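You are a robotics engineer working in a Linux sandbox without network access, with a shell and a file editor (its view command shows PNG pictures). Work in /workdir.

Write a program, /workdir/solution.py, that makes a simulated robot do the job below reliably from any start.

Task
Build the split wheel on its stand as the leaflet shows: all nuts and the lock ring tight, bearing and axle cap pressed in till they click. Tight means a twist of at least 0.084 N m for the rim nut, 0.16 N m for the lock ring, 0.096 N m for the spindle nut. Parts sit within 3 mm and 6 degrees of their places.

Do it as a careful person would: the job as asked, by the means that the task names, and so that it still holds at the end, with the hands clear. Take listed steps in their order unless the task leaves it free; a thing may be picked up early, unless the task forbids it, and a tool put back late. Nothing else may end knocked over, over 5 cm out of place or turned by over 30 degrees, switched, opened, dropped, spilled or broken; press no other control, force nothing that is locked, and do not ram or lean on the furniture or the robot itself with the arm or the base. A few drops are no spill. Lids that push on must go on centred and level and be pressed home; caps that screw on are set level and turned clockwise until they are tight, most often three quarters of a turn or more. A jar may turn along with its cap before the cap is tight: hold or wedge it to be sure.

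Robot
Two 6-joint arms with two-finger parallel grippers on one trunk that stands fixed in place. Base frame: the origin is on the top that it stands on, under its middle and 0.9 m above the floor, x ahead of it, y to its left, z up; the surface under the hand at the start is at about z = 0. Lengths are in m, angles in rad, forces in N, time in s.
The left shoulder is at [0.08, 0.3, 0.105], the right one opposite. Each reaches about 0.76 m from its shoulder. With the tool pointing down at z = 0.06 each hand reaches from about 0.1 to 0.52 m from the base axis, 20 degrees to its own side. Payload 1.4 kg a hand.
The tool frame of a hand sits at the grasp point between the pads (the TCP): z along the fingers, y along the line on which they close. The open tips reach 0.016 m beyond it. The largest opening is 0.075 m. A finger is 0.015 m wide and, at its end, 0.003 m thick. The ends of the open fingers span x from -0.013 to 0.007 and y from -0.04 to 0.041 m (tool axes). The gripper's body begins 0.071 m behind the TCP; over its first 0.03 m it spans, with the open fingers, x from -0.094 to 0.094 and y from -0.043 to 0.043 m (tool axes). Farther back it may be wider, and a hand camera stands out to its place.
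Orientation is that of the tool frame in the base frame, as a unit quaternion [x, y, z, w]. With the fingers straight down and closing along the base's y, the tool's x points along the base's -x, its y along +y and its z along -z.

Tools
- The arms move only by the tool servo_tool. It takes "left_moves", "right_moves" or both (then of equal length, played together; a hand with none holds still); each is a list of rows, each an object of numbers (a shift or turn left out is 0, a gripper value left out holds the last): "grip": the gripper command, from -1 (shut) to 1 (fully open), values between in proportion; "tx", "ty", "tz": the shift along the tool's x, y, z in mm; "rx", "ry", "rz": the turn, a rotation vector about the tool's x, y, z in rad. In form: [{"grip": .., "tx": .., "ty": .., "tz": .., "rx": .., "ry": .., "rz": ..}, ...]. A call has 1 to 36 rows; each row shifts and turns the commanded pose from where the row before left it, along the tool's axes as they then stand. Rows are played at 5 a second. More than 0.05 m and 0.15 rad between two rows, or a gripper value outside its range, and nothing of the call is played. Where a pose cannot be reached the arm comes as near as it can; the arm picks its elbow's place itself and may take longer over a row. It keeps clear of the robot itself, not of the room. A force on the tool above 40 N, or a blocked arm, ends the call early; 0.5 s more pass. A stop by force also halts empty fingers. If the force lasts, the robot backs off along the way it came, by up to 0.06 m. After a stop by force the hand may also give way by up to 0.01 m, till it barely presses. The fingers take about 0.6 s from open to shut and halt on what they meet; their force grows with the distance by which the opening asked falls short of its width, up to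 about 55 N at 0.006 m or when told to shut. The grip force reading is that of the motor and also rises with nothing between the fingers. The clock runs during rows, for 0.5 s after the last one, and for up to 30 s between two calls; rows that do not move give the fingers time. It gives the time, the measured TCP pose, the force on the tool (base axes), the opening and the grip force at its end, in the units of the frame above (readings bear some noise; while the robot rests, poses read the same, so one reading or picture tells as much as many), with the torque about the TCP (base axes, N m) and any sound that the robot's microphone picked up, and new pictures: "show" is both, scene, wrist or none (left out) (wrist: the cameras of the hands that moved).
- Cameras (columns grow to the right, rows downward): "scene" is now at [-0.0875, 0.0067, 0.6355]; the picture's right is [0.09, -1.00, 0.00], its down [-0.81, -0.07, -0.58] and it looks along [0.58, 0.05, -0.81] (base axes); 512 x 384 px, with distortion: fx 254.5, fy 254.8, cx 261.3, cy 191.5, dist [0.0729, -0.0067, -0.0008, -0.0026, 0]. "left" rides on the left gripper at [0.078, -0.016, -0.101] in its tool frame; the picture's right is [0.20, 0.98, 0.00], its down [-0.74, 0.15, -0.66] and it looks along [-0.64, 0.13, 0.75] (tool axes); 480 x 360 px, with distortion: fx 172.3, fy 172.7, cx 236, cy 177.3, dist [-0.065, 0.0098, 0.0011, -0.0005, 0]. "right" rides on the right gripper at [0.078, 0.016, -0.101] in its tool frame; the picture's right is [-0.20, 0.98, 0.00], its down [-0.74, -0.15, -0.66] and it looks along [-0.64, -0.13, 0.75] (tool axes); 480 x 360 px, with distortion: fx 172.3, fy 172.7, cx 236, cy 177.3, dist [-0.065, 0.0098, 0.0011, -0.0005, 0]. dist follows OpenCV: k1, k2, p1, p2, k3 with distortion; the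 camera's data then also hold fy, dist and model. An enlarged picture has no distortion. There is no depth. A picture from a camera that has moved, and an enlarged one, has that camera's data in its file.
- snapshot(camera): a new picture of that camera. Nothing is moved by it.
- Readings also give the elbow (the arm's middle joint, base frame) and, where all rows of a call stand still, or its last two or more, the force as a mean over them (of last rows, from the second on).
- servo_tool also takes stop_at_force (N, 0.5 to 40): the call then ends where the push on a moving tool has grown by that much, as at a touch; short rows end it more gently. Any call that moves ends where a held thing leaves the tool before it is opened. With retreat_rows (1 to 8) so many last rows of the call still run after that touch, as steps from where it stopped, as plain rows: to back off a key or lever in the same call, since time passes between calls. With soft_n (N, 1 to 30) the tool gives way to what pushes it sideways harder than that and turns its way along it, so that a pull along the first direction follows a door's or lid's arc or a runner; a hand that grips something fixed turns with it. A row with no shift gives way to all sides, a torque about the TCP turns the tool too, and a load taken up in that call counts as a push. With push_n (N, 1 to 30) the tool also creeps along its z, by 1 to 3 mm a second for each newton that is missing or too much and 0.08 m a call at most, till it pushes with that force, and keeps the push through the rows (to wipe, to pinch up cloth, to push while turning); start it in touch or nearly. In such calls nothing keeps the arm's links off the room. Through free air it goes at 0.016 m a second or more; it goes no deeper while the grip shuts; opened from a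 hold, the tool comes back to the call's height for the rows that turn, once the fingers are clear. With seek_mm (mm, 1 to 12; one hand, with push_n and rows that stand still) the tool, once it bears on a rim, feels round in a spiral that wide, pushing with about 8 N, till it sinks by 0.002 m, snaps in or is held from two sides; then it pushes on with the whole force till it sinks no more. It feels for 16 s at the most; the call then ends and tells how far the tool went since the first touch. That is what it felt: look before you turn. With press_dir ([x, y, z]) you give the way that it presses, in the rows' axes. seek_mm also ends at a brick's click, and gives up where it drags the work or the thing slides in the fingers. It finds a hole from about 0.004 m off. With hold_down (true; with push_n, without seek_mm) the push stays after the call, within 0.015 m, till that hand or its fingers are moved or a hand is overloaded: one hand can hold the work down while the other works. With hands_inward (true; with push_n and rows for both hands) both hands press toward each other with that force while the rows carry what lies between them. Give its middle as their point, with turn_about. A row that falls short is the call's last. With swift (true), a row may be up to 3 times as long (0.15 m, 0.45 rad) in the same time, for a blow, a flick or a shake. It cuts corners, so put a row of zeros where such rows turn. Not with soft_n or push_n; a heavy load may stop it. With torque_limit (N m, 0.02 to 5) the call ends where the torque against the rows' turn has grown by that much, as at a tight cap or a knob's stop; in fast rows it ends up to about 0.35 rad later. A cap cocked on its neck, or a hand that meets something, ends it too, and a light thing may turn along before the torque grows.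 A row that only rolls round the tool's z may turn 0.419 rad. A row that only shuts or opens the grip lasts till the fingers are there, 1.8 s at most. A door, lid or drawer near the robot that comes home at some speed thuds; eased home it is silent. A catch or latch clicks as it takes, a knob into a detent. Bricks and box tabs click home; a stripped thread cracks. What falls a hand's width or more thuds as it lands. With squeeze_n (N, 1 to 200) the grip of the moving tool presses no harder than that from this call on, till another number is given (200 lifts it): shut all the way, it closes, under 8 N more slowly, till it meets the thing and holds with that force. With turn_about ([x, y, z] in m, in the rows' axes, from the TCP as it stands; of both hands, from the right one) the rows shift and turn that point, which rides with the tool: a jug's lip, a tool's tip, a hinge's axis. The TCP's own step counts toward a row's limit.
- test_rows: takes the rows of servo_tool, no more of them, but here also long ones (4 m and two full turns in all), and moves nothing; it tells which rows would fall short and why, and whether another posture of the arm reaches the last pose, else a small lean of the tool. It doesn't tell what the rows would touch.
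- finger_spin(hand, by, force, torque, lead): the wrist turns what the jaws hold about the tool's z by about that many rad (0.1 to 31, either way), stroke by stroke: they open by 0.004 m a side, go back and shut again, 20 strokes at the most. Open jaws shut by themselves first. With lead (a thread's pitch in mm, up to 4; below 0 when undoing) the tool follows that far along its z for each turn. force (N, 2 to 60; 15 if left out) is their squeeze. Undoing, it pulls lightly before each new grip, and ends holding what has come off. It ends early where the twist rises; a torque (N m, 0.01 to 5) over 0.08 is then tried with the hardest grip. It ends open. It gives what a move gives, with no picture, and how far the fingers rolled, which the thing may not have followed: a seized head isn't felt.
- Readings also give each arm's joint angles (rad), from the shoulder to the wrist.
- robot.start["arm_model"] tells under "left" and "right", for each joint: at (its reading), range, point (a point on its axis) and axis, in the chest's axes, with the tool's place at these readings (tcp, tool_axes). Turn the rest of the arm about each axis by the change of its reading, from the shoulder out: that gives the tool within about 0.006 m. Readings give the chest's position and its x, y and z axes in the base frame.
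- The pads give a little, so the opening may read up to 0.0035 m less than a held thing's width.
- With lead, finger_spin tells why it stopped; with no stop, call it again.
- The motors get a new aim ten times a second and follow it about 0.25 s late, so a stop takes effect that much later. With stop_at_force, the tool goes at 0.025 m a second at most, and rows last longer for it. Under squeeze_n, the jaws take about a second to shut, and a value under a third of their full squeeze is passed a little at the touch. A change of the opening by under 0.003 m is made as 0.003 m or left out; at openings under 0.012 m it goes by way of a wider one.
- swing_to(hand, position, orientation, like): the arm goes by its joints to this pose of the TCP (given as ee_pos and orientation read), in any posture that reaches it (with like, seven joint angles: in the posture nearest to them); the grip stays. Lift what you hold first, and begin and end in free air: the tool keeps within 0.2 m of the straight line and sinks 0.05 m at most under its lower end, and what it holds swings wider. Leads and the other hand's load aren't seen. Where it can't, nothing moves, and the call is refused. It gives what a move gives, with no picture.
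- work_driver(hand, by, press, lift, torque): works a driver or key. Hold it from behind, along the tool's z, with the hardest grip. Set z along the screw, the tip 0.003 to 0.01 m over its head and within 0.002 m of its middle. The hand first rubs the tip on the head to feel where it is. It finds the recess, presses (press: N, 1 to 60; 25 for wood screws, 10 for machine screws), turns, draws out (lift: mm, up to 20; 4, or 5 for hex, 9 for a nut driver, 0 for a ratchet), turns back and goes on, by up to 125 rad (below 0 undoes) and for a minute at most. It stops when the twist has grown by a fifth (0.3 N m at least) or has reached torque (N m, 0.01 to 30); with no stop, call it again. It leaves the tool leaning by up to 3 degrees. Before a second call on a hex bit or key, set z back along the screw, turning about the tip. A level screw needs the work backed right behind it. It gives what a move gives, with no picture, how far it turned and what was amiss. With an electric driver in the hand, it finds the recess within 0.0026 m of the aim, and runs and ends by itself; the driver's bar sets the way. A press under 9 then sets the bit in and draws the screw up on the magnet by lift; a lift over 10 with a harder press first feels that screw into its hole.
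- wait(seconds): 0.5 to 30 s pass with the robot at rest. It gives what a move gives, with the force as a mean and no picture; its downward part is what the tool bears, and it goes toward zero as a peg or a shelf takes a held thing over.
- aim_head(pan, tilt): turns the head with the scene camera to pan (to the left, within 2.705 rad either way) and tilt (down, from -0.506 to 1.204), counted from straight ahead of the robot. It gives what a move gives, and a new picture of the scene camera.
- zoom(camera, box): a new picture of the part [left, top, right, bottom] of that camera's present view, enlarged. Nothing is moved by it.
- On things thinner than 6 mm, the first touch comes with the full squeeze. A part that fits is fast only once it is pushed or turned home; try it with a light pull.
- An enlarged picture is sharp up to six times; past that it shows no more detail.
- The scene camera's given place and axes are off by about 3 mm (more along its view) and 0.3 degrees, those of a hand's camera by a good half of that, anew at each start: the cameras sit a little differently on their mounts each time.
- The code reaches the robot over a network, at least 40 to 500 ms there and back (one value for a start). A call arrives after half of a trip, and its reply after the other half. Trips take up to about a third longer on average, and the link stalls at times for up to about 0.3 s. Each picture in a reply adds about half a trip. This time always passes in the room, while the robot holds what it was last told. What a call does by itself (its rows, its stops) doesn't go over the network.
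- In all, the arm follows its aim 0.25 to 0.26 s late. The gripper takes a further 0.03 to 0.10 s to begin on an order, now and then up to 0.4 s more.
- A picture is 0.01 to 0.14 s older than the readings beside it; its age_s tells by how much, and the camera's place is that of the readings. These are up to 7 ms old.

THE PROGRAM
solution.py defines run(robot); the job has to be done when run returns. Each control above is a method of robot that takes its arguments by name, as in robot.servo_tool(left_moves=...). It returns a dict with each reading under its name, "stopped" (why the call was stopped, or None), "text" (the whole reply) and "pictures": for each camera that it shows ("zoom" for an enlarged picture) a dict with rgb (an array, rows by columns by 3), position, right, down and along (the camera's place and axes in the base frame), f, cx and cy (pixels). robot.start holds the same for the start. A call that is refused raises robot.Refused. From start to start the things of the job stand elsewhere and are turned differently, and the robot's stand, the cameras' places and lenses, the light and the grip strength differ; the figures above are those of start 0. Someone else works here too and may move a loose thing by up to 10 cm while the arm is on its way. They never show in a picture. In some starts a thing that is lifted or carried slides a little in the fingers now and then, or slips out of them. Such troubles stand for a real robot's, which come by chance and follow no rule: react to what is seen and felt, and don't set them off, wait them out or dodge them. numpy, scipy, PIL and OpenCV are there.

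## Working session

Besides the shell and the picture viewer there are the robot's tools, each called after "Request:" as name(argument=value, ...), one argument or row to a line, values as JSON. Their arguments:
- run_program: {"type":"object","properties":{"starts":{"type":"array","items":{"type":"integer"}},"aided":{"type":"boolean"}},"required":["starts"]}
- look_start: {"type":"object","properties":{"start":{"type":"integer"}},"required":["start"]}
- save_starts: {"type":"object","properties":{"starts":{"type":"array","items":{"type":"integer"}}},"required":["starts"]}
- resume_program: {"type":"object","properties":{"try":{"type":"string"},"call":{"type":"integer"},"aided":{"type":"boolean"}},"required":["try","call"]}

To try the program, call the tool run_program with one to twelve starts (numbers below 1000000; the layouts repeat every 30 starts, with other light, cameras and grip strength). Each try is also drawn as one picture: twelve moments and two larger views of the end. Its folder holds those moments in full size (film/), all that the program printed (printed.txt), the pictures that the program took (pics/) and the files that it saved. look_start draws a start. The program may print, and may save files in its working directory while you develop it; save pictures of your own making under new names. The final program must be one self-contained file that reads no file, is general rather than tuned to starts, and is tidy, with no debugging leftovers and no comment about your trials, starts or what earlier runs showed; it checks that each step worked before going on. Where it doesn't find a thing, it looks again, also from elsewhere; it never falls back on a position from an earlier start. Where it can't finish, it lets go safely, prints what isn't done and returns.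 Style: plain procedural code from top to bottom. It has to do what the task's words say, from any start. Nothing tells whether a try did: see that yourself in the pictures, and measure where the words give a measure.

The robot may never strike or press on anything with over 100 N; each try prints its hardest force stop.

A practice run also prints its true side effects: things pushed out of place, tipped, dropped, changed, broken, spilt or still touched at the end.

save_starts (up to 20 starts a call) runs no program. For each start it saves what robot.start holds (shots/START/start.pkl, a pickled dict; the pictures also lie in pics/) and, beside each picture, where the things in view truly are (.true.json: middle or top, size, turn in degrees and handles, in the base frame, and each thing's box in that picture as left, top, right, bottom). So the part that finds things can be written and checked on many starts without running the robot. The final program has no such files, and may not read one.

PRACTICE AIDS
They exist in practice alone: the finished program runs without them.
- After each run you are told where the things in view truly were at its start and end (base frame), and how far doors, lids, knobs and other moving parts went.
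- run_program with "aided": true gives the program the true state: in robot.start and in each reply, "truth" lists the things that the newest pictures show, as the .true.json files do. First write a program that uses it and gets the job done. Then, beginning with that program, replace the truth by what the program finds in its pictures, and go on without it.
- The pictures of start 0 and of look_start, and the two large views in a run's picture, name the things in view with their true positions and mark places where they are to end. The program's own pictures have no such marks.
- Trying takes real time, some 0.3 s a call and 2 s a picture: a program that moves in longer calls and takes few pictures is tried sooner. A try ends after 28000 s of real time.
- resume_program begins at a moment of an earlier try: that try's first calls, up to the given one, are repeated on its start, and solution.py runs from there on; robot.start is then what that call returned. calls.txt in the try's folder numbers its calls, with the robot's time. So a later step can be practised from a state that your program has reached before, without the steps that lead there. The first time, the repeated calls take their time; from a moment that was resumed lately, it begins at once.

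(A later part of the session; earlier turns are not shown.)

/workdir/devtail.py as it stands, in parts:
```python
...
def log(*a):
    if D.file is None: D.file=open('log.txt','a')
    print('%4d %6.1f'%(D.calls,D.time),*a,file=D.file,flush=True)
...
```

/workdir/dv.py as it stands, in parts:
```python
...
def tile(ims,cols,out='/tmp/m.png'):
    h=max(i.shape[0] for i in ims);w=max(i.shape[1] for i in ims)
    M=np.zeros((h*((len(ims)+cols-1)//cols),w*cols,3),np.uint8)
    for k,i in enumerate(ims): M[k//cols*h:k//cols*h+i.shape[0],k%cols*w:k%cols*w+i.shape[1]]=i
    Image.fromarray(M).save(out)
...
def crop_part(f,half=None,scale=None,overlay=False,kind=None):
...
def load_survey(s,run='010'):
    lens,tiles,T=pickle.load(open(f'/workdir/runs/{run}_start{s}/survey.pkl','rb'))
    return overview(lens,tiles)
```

View /workdir/runs/010_start5/film.png

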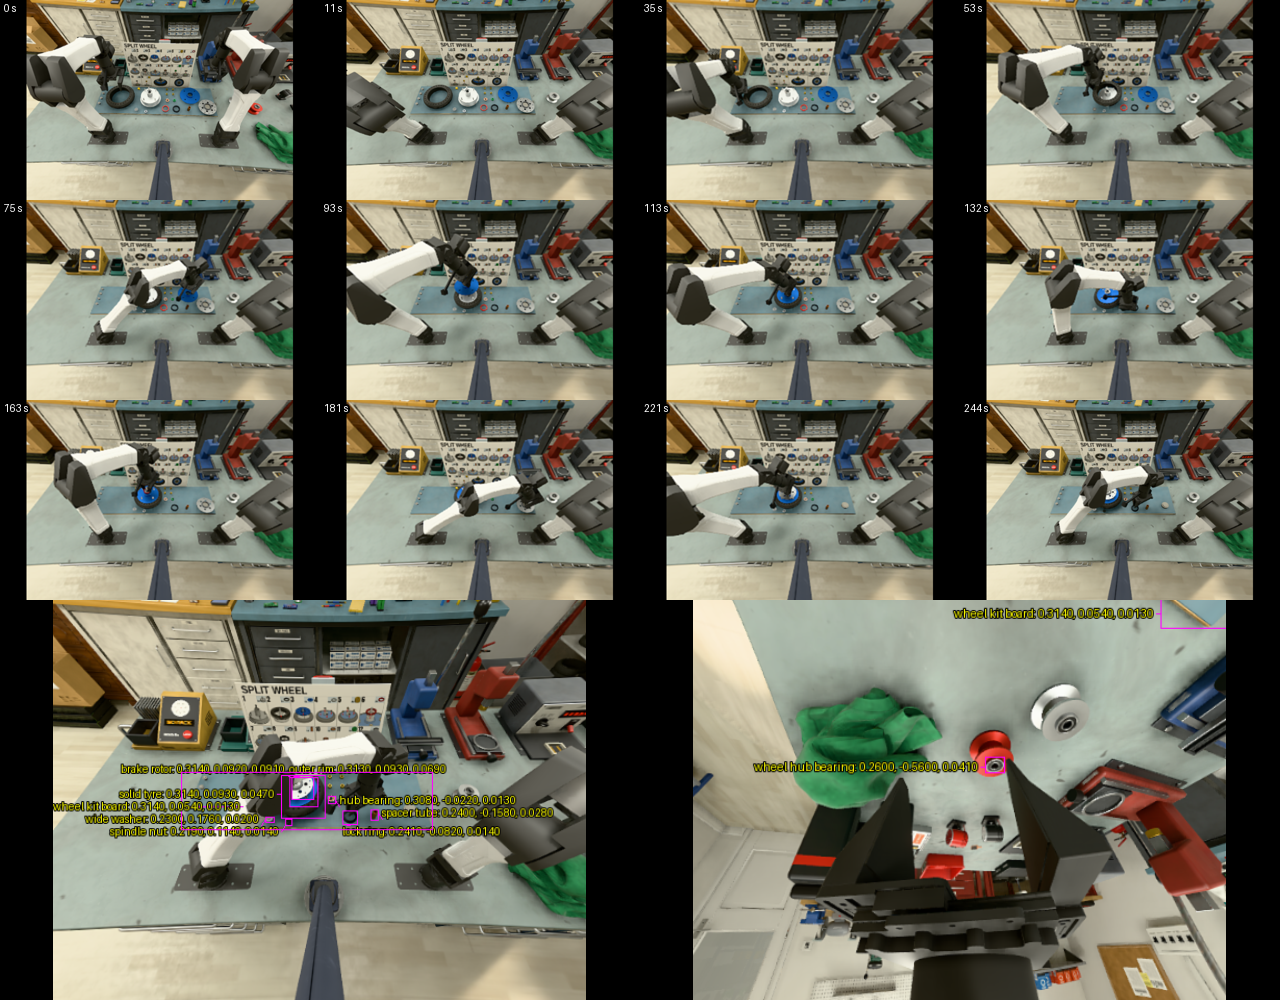

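```bash
cd /workdir; cut -c1-230 runs/010_start5/log.txt | sed -n 1,75p; cat > /tmp/s0.py <<'E'
exec(open('/workdir/dv.py').read())
v=load_survey(3)
Image.fromarray(v.rgb.clip(0,255).astype(np.uint8)).save('/tmp/m.png')
E
python3 /tmp/s0.py
```

```text
   1    4.7   > servo_tool r 17  F [0.80 0.00 1.4] Tq [0.00 -0.01 0.00] w 74.9 gf 0.1 z 170.0 q5,7 [1.4 0.01]  
   1    4.7 travel right [170.0 -470.0 170.0] miss [-2.0 0.60 0.00 -0.03 -0.08 0.00]  0.7s
   2    4.7 mount right True [1.3 1.2 0.89]
   3    9.2   > servo_tool l 14  F [1.1 0.80 0.60] Tq [-0.01 -0.01 -0.02] w 74.9 gf 0.2 z 150.3 q5,7 [1.3 -0.00]  
   3    9.2 travel left [170.0 470.0 150.0] miss [-0.00 -0.40 -0.30 0.12 -0.04 0.26]  0.7s
   4    9.2 mount left True [2.5 1.5 -0.03]
   5   10.8   > aim_head l 0 {'pan': 0, 'tilt': 1.0} F [-0.50 1.4 0.10] Tq [-0.01 0.00 0.01] w 74.9 gf 0.0 z 150.3 q5,7 [1.3 -0.00]  
  16   18.8   > servo_tool l 17  F [-1.4 0.30 -0.60] Tq [0.02 -0.02 0.00] w 74.9 gf 0.1 z 149.8 q5,7 [1.3 -0.14]  
  16   18.8 travel left [270.0 270.0 150.0] miss [1.2 -0.00 0.20 0.09 -0.14 -0.22]  0.8s
  17   18.8 look m=0.89 n=636 dtool [1.1 1.1 1.1 1.5 -0.06 1.9] wheel -0.2 0.3s
  18   22.3   > servo_tool l 8  F [0.60 -0.60 1.2] Tq [0.00 0.02 -0.01] w 74.9 gf 0.0 z 169.9 q5,7 [1.4 -0.12]  
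  18   22.3 travel left [250.0 140.0 170.0] miss [0.89 -0.90 -0.27 -0.04 0.07 -0.15]  0.6s
  19   22.3 look m=0.81 n=966 dtool [-1.3 0.15 -0.38 0.64 -0.20 0.06] wheel -0.1 0.6s
  19   22.3 CHECKPOINT tyre
  19   22.3 PLAN tyre left 1.5886994281559668 10.0 1.5s
  20   29.2   > servo_tool l 15  F [-0.30 -0.30 0.30] Tq [-0.01 0.03 0.02] w 44.1 gf 0.0 z 77.5 q5,7 [0.96 -0.05]  
  20   29.2 travel left [302.0 367.5 77.0] miss [-0.58 0.00 -2.0 -0.22 0.03 0.23]  0.7s
  21   29.2 look m=0.93 n=433 dtool [0.88 -2.3 -0.14 0.03 -0.00 -0.09] wheel -0.1 | tyre m=0.97 n=320 d [0.20 -0.33 0.04 0.00 0.00 0.00] 0.3s
  22   31.5   > servo_tool l 5  F [0.00 0.50 1.2] Tq [-0.01 0.04 -0.02] w 44.1 gf 0.0 z 61.7 q5,7 [0.90 -0.05]  
  22   31.5 move [-1.3 1.9 -15.8 -0.25 0.04 0.32] miss [-0.58 -0.24 0.03 0.14 0.32 -0.45] lag [-1.2 -0.23 -2.0] 
  23   31.5 look m=0.91 n=411 dtool [-0.17 -0.02 0.05 0.07 0.02 -0.06] wheel -0.1 | tyre m=0.95 n=304 d [0.04 -0.15 0.03 0.00 0.00 0.00] 0.2s
  24   33.7   > servo_tool l 5  F [-0.30 0.00 0.20] Tq [0.00 0.03 0.00] w 44.1 gf 0.1 z 45.3 q5,7 [0.83 -0.06]  
  24   33.7 move [-0.38 -0.37 -17.0 0.07 0.30 -0.39] miss [1.3 -0.14 -0.63 0.06 0.06 0.19] lag [0.13 -0.36 -2.6] 
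  25   33.7 look m=0.84 n=390 dtool [-0.13 0.58 -0.93 -0.03 0.08 0.09] wheel -0.1 | tyre m=0.90 n=286 d [-0.11 -0.16 0.12 0.00 0.00 0.00] 0.2s
  26   35.4   > servo_tool l 1 {'squeeze_n': 200} F [0.80 -0.70 1.9] Tq [0.27 0.00 0.07] w 30.8 gf 59.8 z 44.2 q5,7 [0.83 -0.06]  
  27   37.9   > servo_tool l 9  F [-0.20 -0.70 -5.5] Tq [0.30 0.04 -0.03] w 30.8 gf 59.3 z 71.8 q5,7 [0.97 -0.07]  
  27   37.9 move [0.00 0.00 36.0 0.00 0.00 0.00] miss [5.0 -2.3 8.3 -0.86 -1.9 0.25] lag [3.8 -2.5 6.4] 
  28   37.9 look m=0.76 n=126 dtool [-0.46 0.45 0.51 0.01 -0.02 0.06] wheel -0.1 | held m=0.89 n=278 d [1.6 1.5 0.52 0.04 -0.09 -0.00] 0.1s
  28   37.9 grip [-0.10 0.25 -0.67 -0.05 -0.26 -0.21] true [([316, 298, 53], 2, -91.0)] [315.4 297.7 34.8]
  29   44.8   > servo_tool l 26  F [1.4 0.40 -4.2] Tq [0.30 -0.10 0.00] w 30.8 gf 60.0 z 176.7 q5,7 [1.4 0.13]  
  29   44.8 travel left [332.2 166.3 178.3] miss [-3.9 -3.7 1.1 -1.4 0.55 0.10]  0.6s
  30   44.8 look m=0.80 n=417 dtool [0.54 1.1 -1.1 0.36 0.11 0.00] wheel 0.1 | held m=0.85 n=280 d [0.03 -0.08 0.06 0.11 -0.04 -0.00] 0.3s
  31   48.0   > servo_tool l 9  F [1.0 0.20 -3.5] Tq [0.27 -0.03 0.03] w 30.8 gf 59.9 z 178.6 q5,7 [1.4 0.14]  
  31   48.0 move [-4.3 -4.8 2.4 -1.6 0.46 0.01] miss [-0.05 0.17 0.63 -0.51 -0.03 -0.24] lag [-0.13 -6.0 8.3] 
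  32   48.0 look m=0.77 n=462 dtool [-0.73 -0.96 -0.04 -0.15 0.09 -0.15] wheel 0.3 | held m=0.86 n=281 d [0.02 -0.03 0.00 0.03 0.02 -0.00] 0.4s
  32   48.0 LINED tyre True calls 3 [-0.66 -0.96 -1.1 0.33 0.14 -0.00]
  33   48.0 look m=0.76 n=465 dtool [0.10 -0.05 -0.02 0.01 0.01 -0.01] wheel 0.6 | held m=0.88 n=281 d [-0.01 0.00 0.01 0.00 -0.01 0.00] 0.3s
  34   52.8   > servo_tool l 13  F [1.7 -0.90 -3.1] Tq [0.33 -0.05 -0.03] w 30.8 gf 60.4 z 100.6 q5,7 [1.1 0.14]  
  34   52.8 move [0.48 1.2 -78.3 -0.34 -0.15 0.00] miss [1.7 -0.83 -0.38 0.18 -0.12 0.04] lag [1.5 -6.8 8.0] 
  35   52.8 look m=0.68 n=326 dtool [-0.31 -0.08 0.08 0.02 -0.07 0.04] wheel 0.2 | held m=0.84 n=247 d [0.05 -0.02 0.03 0.05 0.03 -0.00] 0.4s
  36   55.9   > servo_tool l 8  F [-0.20 0.20 -4.1] Tq [0.31 -0.08 0.02] w 30.8 gf 60.0 z 100.2 q5,7 [1.1 0.14]  
  36   55.9 move [2.0 -0.77 -0.36 0.20 -0.09 0.00] miss [1.1 -0.54 0.05 0.15 0.38 -0.01] lag [2.6 -7.4 8.0] 
  37   55.9 look m=0.67 n=322 dtool [0.16 -0.15 0.26 -0.01 0.01 0.05] wheel 0.2 | held m=0.86 n=245 d [-0.01 -0.00 -0.04 0.04 -0.01 -0.00] 0.5s
  37   55.9 LINED tyre True calls 5 [-0.61 0.27 0.34 -0.20 -0.37 0.00]
  38   58.5   > servo_tool l 5  F [-0.30 -0.60 -4.4] Tq [0.28 -0.04 0.00] w 30.8 gf 59.5 z 91.8 q5,7 [1.0 0.14]  
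  38   58.5 move [0.85 -0.39 -10.7 0.20 0.37 -0.00] miss [-0.32 -0.25 -2.3 0.16 0.13 0.01] lag [2.3 -7.6 5.8] 
  39   58.5 look m=0.74 n=285 dtool [0.25 -0.17 -0.30 -0.04 0.01 0.01] wheel 0.2 | held m=0.84 n=222 d [0.07 0.08 0.00 -0.13 0.06 0.00] 0.4s
  39   58.5 SINK tyre True to 29.5 [0.61 0.05 27.2 -0.06 -0.10 -0.00]
  39   58.5 CHECKPOINT tyre threaded
  40   61.0   > servo_tool l 5  F [-1.4 0.10 -3.1] Tq [0.30 -0.06 0.03] w 30.8 gf 60.3 z 80.9 q5,7 [0.98 0.14]  
  40   61.0 move [-0.54 -0.08 -14.1 0.06 0.10 0.00] miss [-0.14 0.07 -3.2 0.18 0.08 0.01] lag [2.5 -7.3 4.8] 
  41   61.0 look m=0.79 n=271 dtool [0.18 0.23 0.30 -0.01 -0.04 -0.05] wheel 0.1 | held m=0.86 n=187 d [0.05 0.02 -0.01 -0.00 0.02 -0.00] 0.4s
  41   61.0 at release [0.26 0.09 16.7 -0.18 -0.09 -0.00]
  42   63.3   > servo_tool l 4  F [0.30 -1.1 -0.50] Tq [-0.05 -0.01 0.00] w 37.8 gf 0.0 z 81.8 q5,7 [0.98 0.14]  
  42   63.3 move [0.00 0.00 0.00 0.00 0.00 0.00] miss [-0.52 0.12 -0.89 0.05 0.23 -0.12] lag [-0.51 0.11 -0.89] 
  43   66.6   > servo_tool l 13  F [0.00 -0.20 0.20] Tq [0.02 -0.02 0.02] w 37.8 gf 0.2 z 161.1 q5,7 [1.3 0.14]  
  43   66.6 move [0.00 0.00 78.7 0.00 0.00 0.00] miss [0.53 -0.83 -0.64 -0.05 0.01 -0.02] lag [0.53 -0.84 -0.62] 
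  44   66.6 look m=0.76 n=931 dtool [-0.07 -0.46 0.08 -0.12 0.02 -0.04] wheel 0.1 | tyre m=0.83 n=255 d [0.05 0.11 -0.63 -0.54 -0.67 -0.00] 0.5s
  44   66.6 RESULT tyre True [0.05 0.11 -0.63 -0.54 -0.67 0.01] [([314, 93, 47], 0, -121.0)]
  44   66.6 CHECKPOINT outer rim
  44   66.6 PLAN outer rim left 2.1599578357172025 28.0 0.4s
  45   74.9   > servo_tool l 26  F [0.30 -1.7 0.20] Tq [0.03 0.02 -0.01] w 59.8 gf 0.0 z 66.1 q5,7 [0.95 0.20]  
  45   74.9 travel left [347.7 -173.7 59.4] miss [1.1 -2.0 3.6 -0.42 -0.16 -0.00]  1.0s
  46   74.9 look m=0.76 n=478 dtool [-0.07 -0.79 4.8 -0.29 -0.32 -0.04] wheel 0.1 | outer rim m=0.78 n=419 d [0.07 -1.1 -0.03 0.00 0.00 0.00] 0.2s
  47   77.2   > servo_tool l 5  F [0.60 -1.5 1.8] Tq [0.01 0.02 -0.03] w 59.8 gf 0.1 z 58.1 q5,7 [0.90 0.20]  
  47   77.2 move [1.2 -2.4 -15.3 -0.13 0.16 0.03] miss [-0.24 2.0 -7.2 0.68 0.59 0.19] lag [0.79 -0.07 -3.6] 
  48   77.2 look m=0.76 n=473 dtool [0.82 0.17 0.65 0.01 -0.04 0.12] wheel 0.1 | outer rim m=0.77 n=419 d [0.01 -0.36 0.03 0.00 0.00 0.04] 0.3s
  49   79.5   > servo_tool l 5  F [0.40 -1.0 1.5] Tq [0.00 0.01 -0.04] w 59.8 gf 0.0 z 41.6 q5,7 [0.86 0.20]  
  49   79.5 move [-1.1 1.4 -16.9 0.66 0.63 0.07] miss [-0.66 -0.09 -0.36 -0.08 0.05 -0.04] lag [0.13 -0.18 -4.0] 
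  50   79.5 look m=0.78 n=465 dtool [-0.32 -0.30 -0.13 0.02 -0.04 -0.03] wheel 0.1 | outer rim m=0.82 n=411 d [0.18 0.14 0.02 0.00 0.00 0.02] 0.2s
  51   81.6   > servo_tool l 1 {'squeeze_n': 200} F [-0.30 1.8 0.20] Tq [0.03 -0.08 0.04] w 45.1 gf 59.9 z 41.5 q5,7 [0.85 0.20]  
  52   83.8   > servo_tool l 7  F [-1.0 1.8 -2.5] Tq [0.00 0.01 0.00] w 45.1 gf 59.5 z 54.5 q5,7 [0.99 0.20]  
  52   83.8 move [0.00 0.00 28.0 0.00 0.00 0.00] miss [3.5 -6.4 14.9 -2.2 -1.4 0.13] lag [4.4 -6.2 11.4] 
  53   83.8 look m=0.69 n=39 dtool [-0.75 -0.18 -0.13 -0.05 0.06 -0.09] wheel 0.1 | held m=0.81 n=436 d [-0.19 0.06 0.14 0.04 -0.48 -0.13] 0.2s
  53   83.8 grip [0.38 0.06 -0.03 0.10 -0.35 -0.12] true [([348, -171, 31], 2, -90.0)] [347.8 -171.8 21.7]
```

View /tmp/m.png

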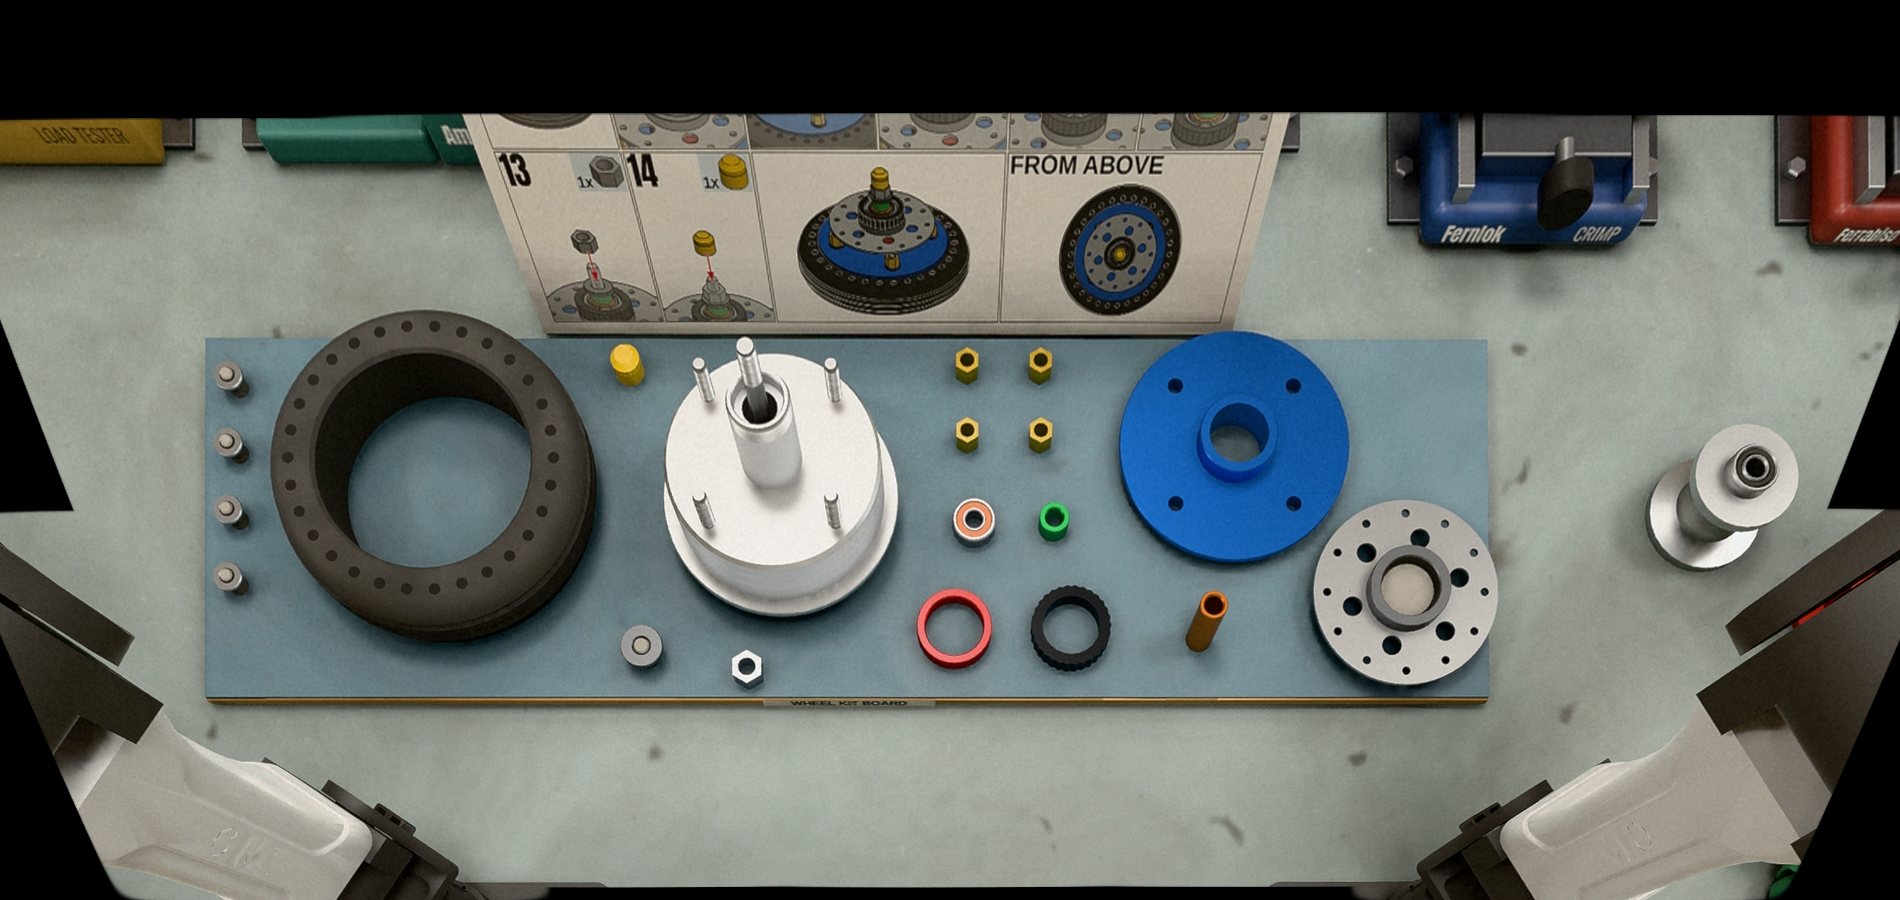

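```bash
cd /workdir; grep -h -o "heard[^|]*" runs/010_start*/log.txt | sort | uniq -c; grep -h "left the tool\|out of reach" runs/010_start*/log.txt | cut -c1-520; grep -h "RESULT\|PRESSED" runs/010_start*/log.txt | cut -c1-170; grep -h "rim washer m=" runs/010_start*/log.txt | grep -o "rim washer m=[0-9.]* n=[0-9]*" | tr '\n' ';'
```

```text
      6 heard: snap
  27   34.8   > servo_tool l 8  F [0.10 -0.50 -0.20] Tq [0.01 0.02 0.03] w 0.0 gf 42.4 z 74.4 q5,7 [0.93 0.22] stopped in row 8 (left hand): the held thing left the tool; the commanded pose is now the measured one stopped in row 8 (left hand): the held thing left the tool; the commanded pose is now the measured one
  33   46.0   > servo_tool l 35  F [0.00 0.30 -3.1] Tq [-0.01 0.04 -0.01] w 44.9 gf 55.9 z 217.2 q5,7 [1.2 0.21]  left hand out of reach, approached as far as the arm can: row 14 (row 14: the arm can't take that pose from this posture; short by 0.024 m and 0.035 rad)
 134  243.4   > servo_tool l 7  F [-1.1 1.8 -0.60] Tq [-0.03 0.02 0.01] w 21.7 gf 0.0 z 49.8 q5,7 [1.3 0.02] stopped in row 6 (left hand): the held thing left the tool; the commanded pose is now the measured one stopped in row 6 (left hand): the held thing left the tool; the commanded pose is now the measured one
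  43   67.3 RESULT spacer tube True [-0.06 -0.18 0.85 0.43 -0.19 0.13] [([314, 92, 78], 0, -96.0)]
  73  116.9 RESULT hub bearing True [-0.39 0.44 3.2 -0.35 -0.70 0.17] []
  90  143.0 PRESSED [-0.48 0.46 2.6 -0.02 -0.20 0.06] [([314, 93, 102], 1, -90.0)]
 110  176.7 PRESSED [-0.78 0.49 2.2 -0.11 -0.04 0.04] []
 129  208.6 PRESSED [-0.59 0.18 0.50 0.95 3.1 0.02] [([314, 92, 101], 0, -91.0)]
 158  267.3 RESULT axle spacer True [-0.30 0.22 0.73 -0.18 -0.37 -0.11] [([314, 93, 110], 0, -66.0)]
 186  321.5 RESULT wide washer True [0.89 0.21 1.4 1.2 2.4 0.00] [([316, 93, 118], 2, -89.0)]
  47   63.3 RESULT hub bearing True [-0.38 0.47 3.2 -0.49 -0.82 0.14] [([314, 92, 102], 0, -89.0)]
  60   81.3 PRESSED [-0.50 0.37 3.1 -1.1 -0.81 -0.12] [([314, 92, 102], 0, -89.0)]
  73  100.9 PRESSED [-0.32 0.49 3.0 -0.65 -0.65 -0.08] [([314, 92, 102], 1, -90.0)]
  92  129.7 PRESSED [-1.1 0.83 3.0 -0.25 -0.61 -0.31] [([314, 92, 101], 0, -90.0)]
 121  185.0 RESULT axle spacer True [-0.16 0.54 1.3 -0.10 -0.18 -0.02] [([314, 92, 110], 0, -64.0)]
 149  229.9 RESULT wide washer True [1.0 0.28 1.7 1.5 2.3 0.15] [([317, 92, 118], 2, -105.0)]
  49   80.5 RESULT outer rim True [-0.04 -0.55 -0.60 0.10 0.16 0.31] [([314, 92, 69], 0, -90.0)]
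  72  126.0 RESULT disc spacer True [-0.21 0.40 -0.33 -0.79 -0.44 0.23] [([314, 93, 82], 0, -59.0)]
  97  177.6 RESULT brake rotor True [0.52 0.26 -0.69 0.39 0.29 0.19] [([315, 92, 91], 0, -59.0)]
  44   66.6 RESULT tyre True [0.05 0.11 -0.63 -0.54 -0.67 0.01] [([314, 93, 47], 0, -121.0)]
  72  118.0 RESULT outer rim True [-0.00 0.34 -0.97 -0.03 0.43 0.25] [([313, 93, 69], 0, -90.0)]
  99  172.1 RESULT disc spacer True [0.52 0.40 -1.0 -0.67 -0.04 0.19] [([314, 93, 82], 0, -15.0)]
 126  227.2 RESULT brake rotor True [0.10 -0.06 -0.96 0.02 0.23 -0.01] [([314, 92, 91], 0, -45.0)]
  44   61.8 RESULT tyre True [-0.08 -0.37 -0.74 -0.00 -0.42 0.05] [([314, 92, 47], 0, -150.0)]
  73  110.5 RESULT outer rim True [0.13 0.10 -1.0 -0.02 0.29 0.51] [([314, 93, 69], 0, -90.0)]
  97  153.9 RESULT rim washer False [0.03 -0.03 0.00 0.00 0.00 -0.04] [([340, 139, 69], 180, -116.0)]
 128  203.2 RESULT rim washer True [-0.43 -0.41 -0.73 0.31 -0.21 0.32] [([340, 139, 69], 180, -116.0), ([278, 127, 69], 0, -75.0)]
 156  253.4 RESULT rim washer True [0.35 -0.01 0.73 0.09 -0.02 0.20] [([340, 139, 69], 180, -116.0), ([278, 127, 69], 0, -75.0), ([278, 57, 69], 0, -162.0)]
 179  294.9 RESULT rim washer False [0.08 0.08 -0.00 0.00 0.00 0.13] [([340, 139, 69], 180, -116.0), ([278, 127, 69], 0, -75.0), ([278, 57, 69], 0, -162.0), ([337, 66, 69
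  47   78.7 RESULT axle cap True [0.30 -0.21 3.1 0.73 0.72 -0.00] []
  63  107.6 PRESSED [0.89 -0.74 3.1 -0.81 -1.1 -45.0] []
  77  131.8 PRESSED [1.1 -0.79 1.4 -0.15 -1.3 -45.2] []
  98  169.5 PRESSED [-0.17 -0.04 -2.0 0.15 -1.4 -44.2] []
rim washer m=0.61 n=154;rim washer m=0.63 n=164;rim washer m=0.50 n=173;rim washer m=0.32 n=78;rim washer m=0.55 n=152;rim washer m=0.54 n=165;rim washer m=0.47 n=173;rim washer m=0.54 n=153;rim washer m=0.56 n=164;rim washer m=0.53 n=174;rim washer m=0.61 n=120;rim washer m=0.57 n=152;rim washer m=0.54 n=164;rim washer m=0.56 n=173;rim washer m=0.54 n=175;rim washer m=0.52 n=172;rim washer m=0.63 n=119;rim washer m=0.57 n=153;rim washer m=0.55 n=163;rim washer m=0.51 n=174;rim washer m=0.38 n=73;
```

```bash
cd /workdir; grep -n "rim washer m=\|held m=" runs/010_start6/log.txt | awk '{print $2}' | tr '\n' ' '; cat > /tmp/s1.py <<'E'
exec(open('/workdir/dv.py').read())
import re
L=[l for l in open('/workdir/runs/010_start6/log.txt') if 'look m=' in l and int(l.split()[0])>74]
ids=[int(l.split()[0]) for l in L][:24]
ims=[]
for i in ids[:12]:
    try: ims.append(crop_part('010_start6/v%04d'%i)); 
    except Exception as e: print(i,e)
for i in (ids[0],ids[2],ids[4],ids[7]): ims.append(crop_part('010_start6/v%04d'%i,overlay=True))
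tile(ims,4)
E
python3 /tmp/s1.py
```

```text
28 30 32 33 35 37 39 41 53 53 56 58 59 61 63 64 66 68 68 70 75 77 79 82 82 84 84 86 86 88 88 90 90 92 94 97 99 101 103 108 110 112 115 115 117 117 119 119 121 121 123 125 125 128 130 132 134 136 138 141 141 143 143 145 145 147 147 149 149 151 153 153 156 158 160 162 165 165 168 168 170 170 172 174 176 179 
```

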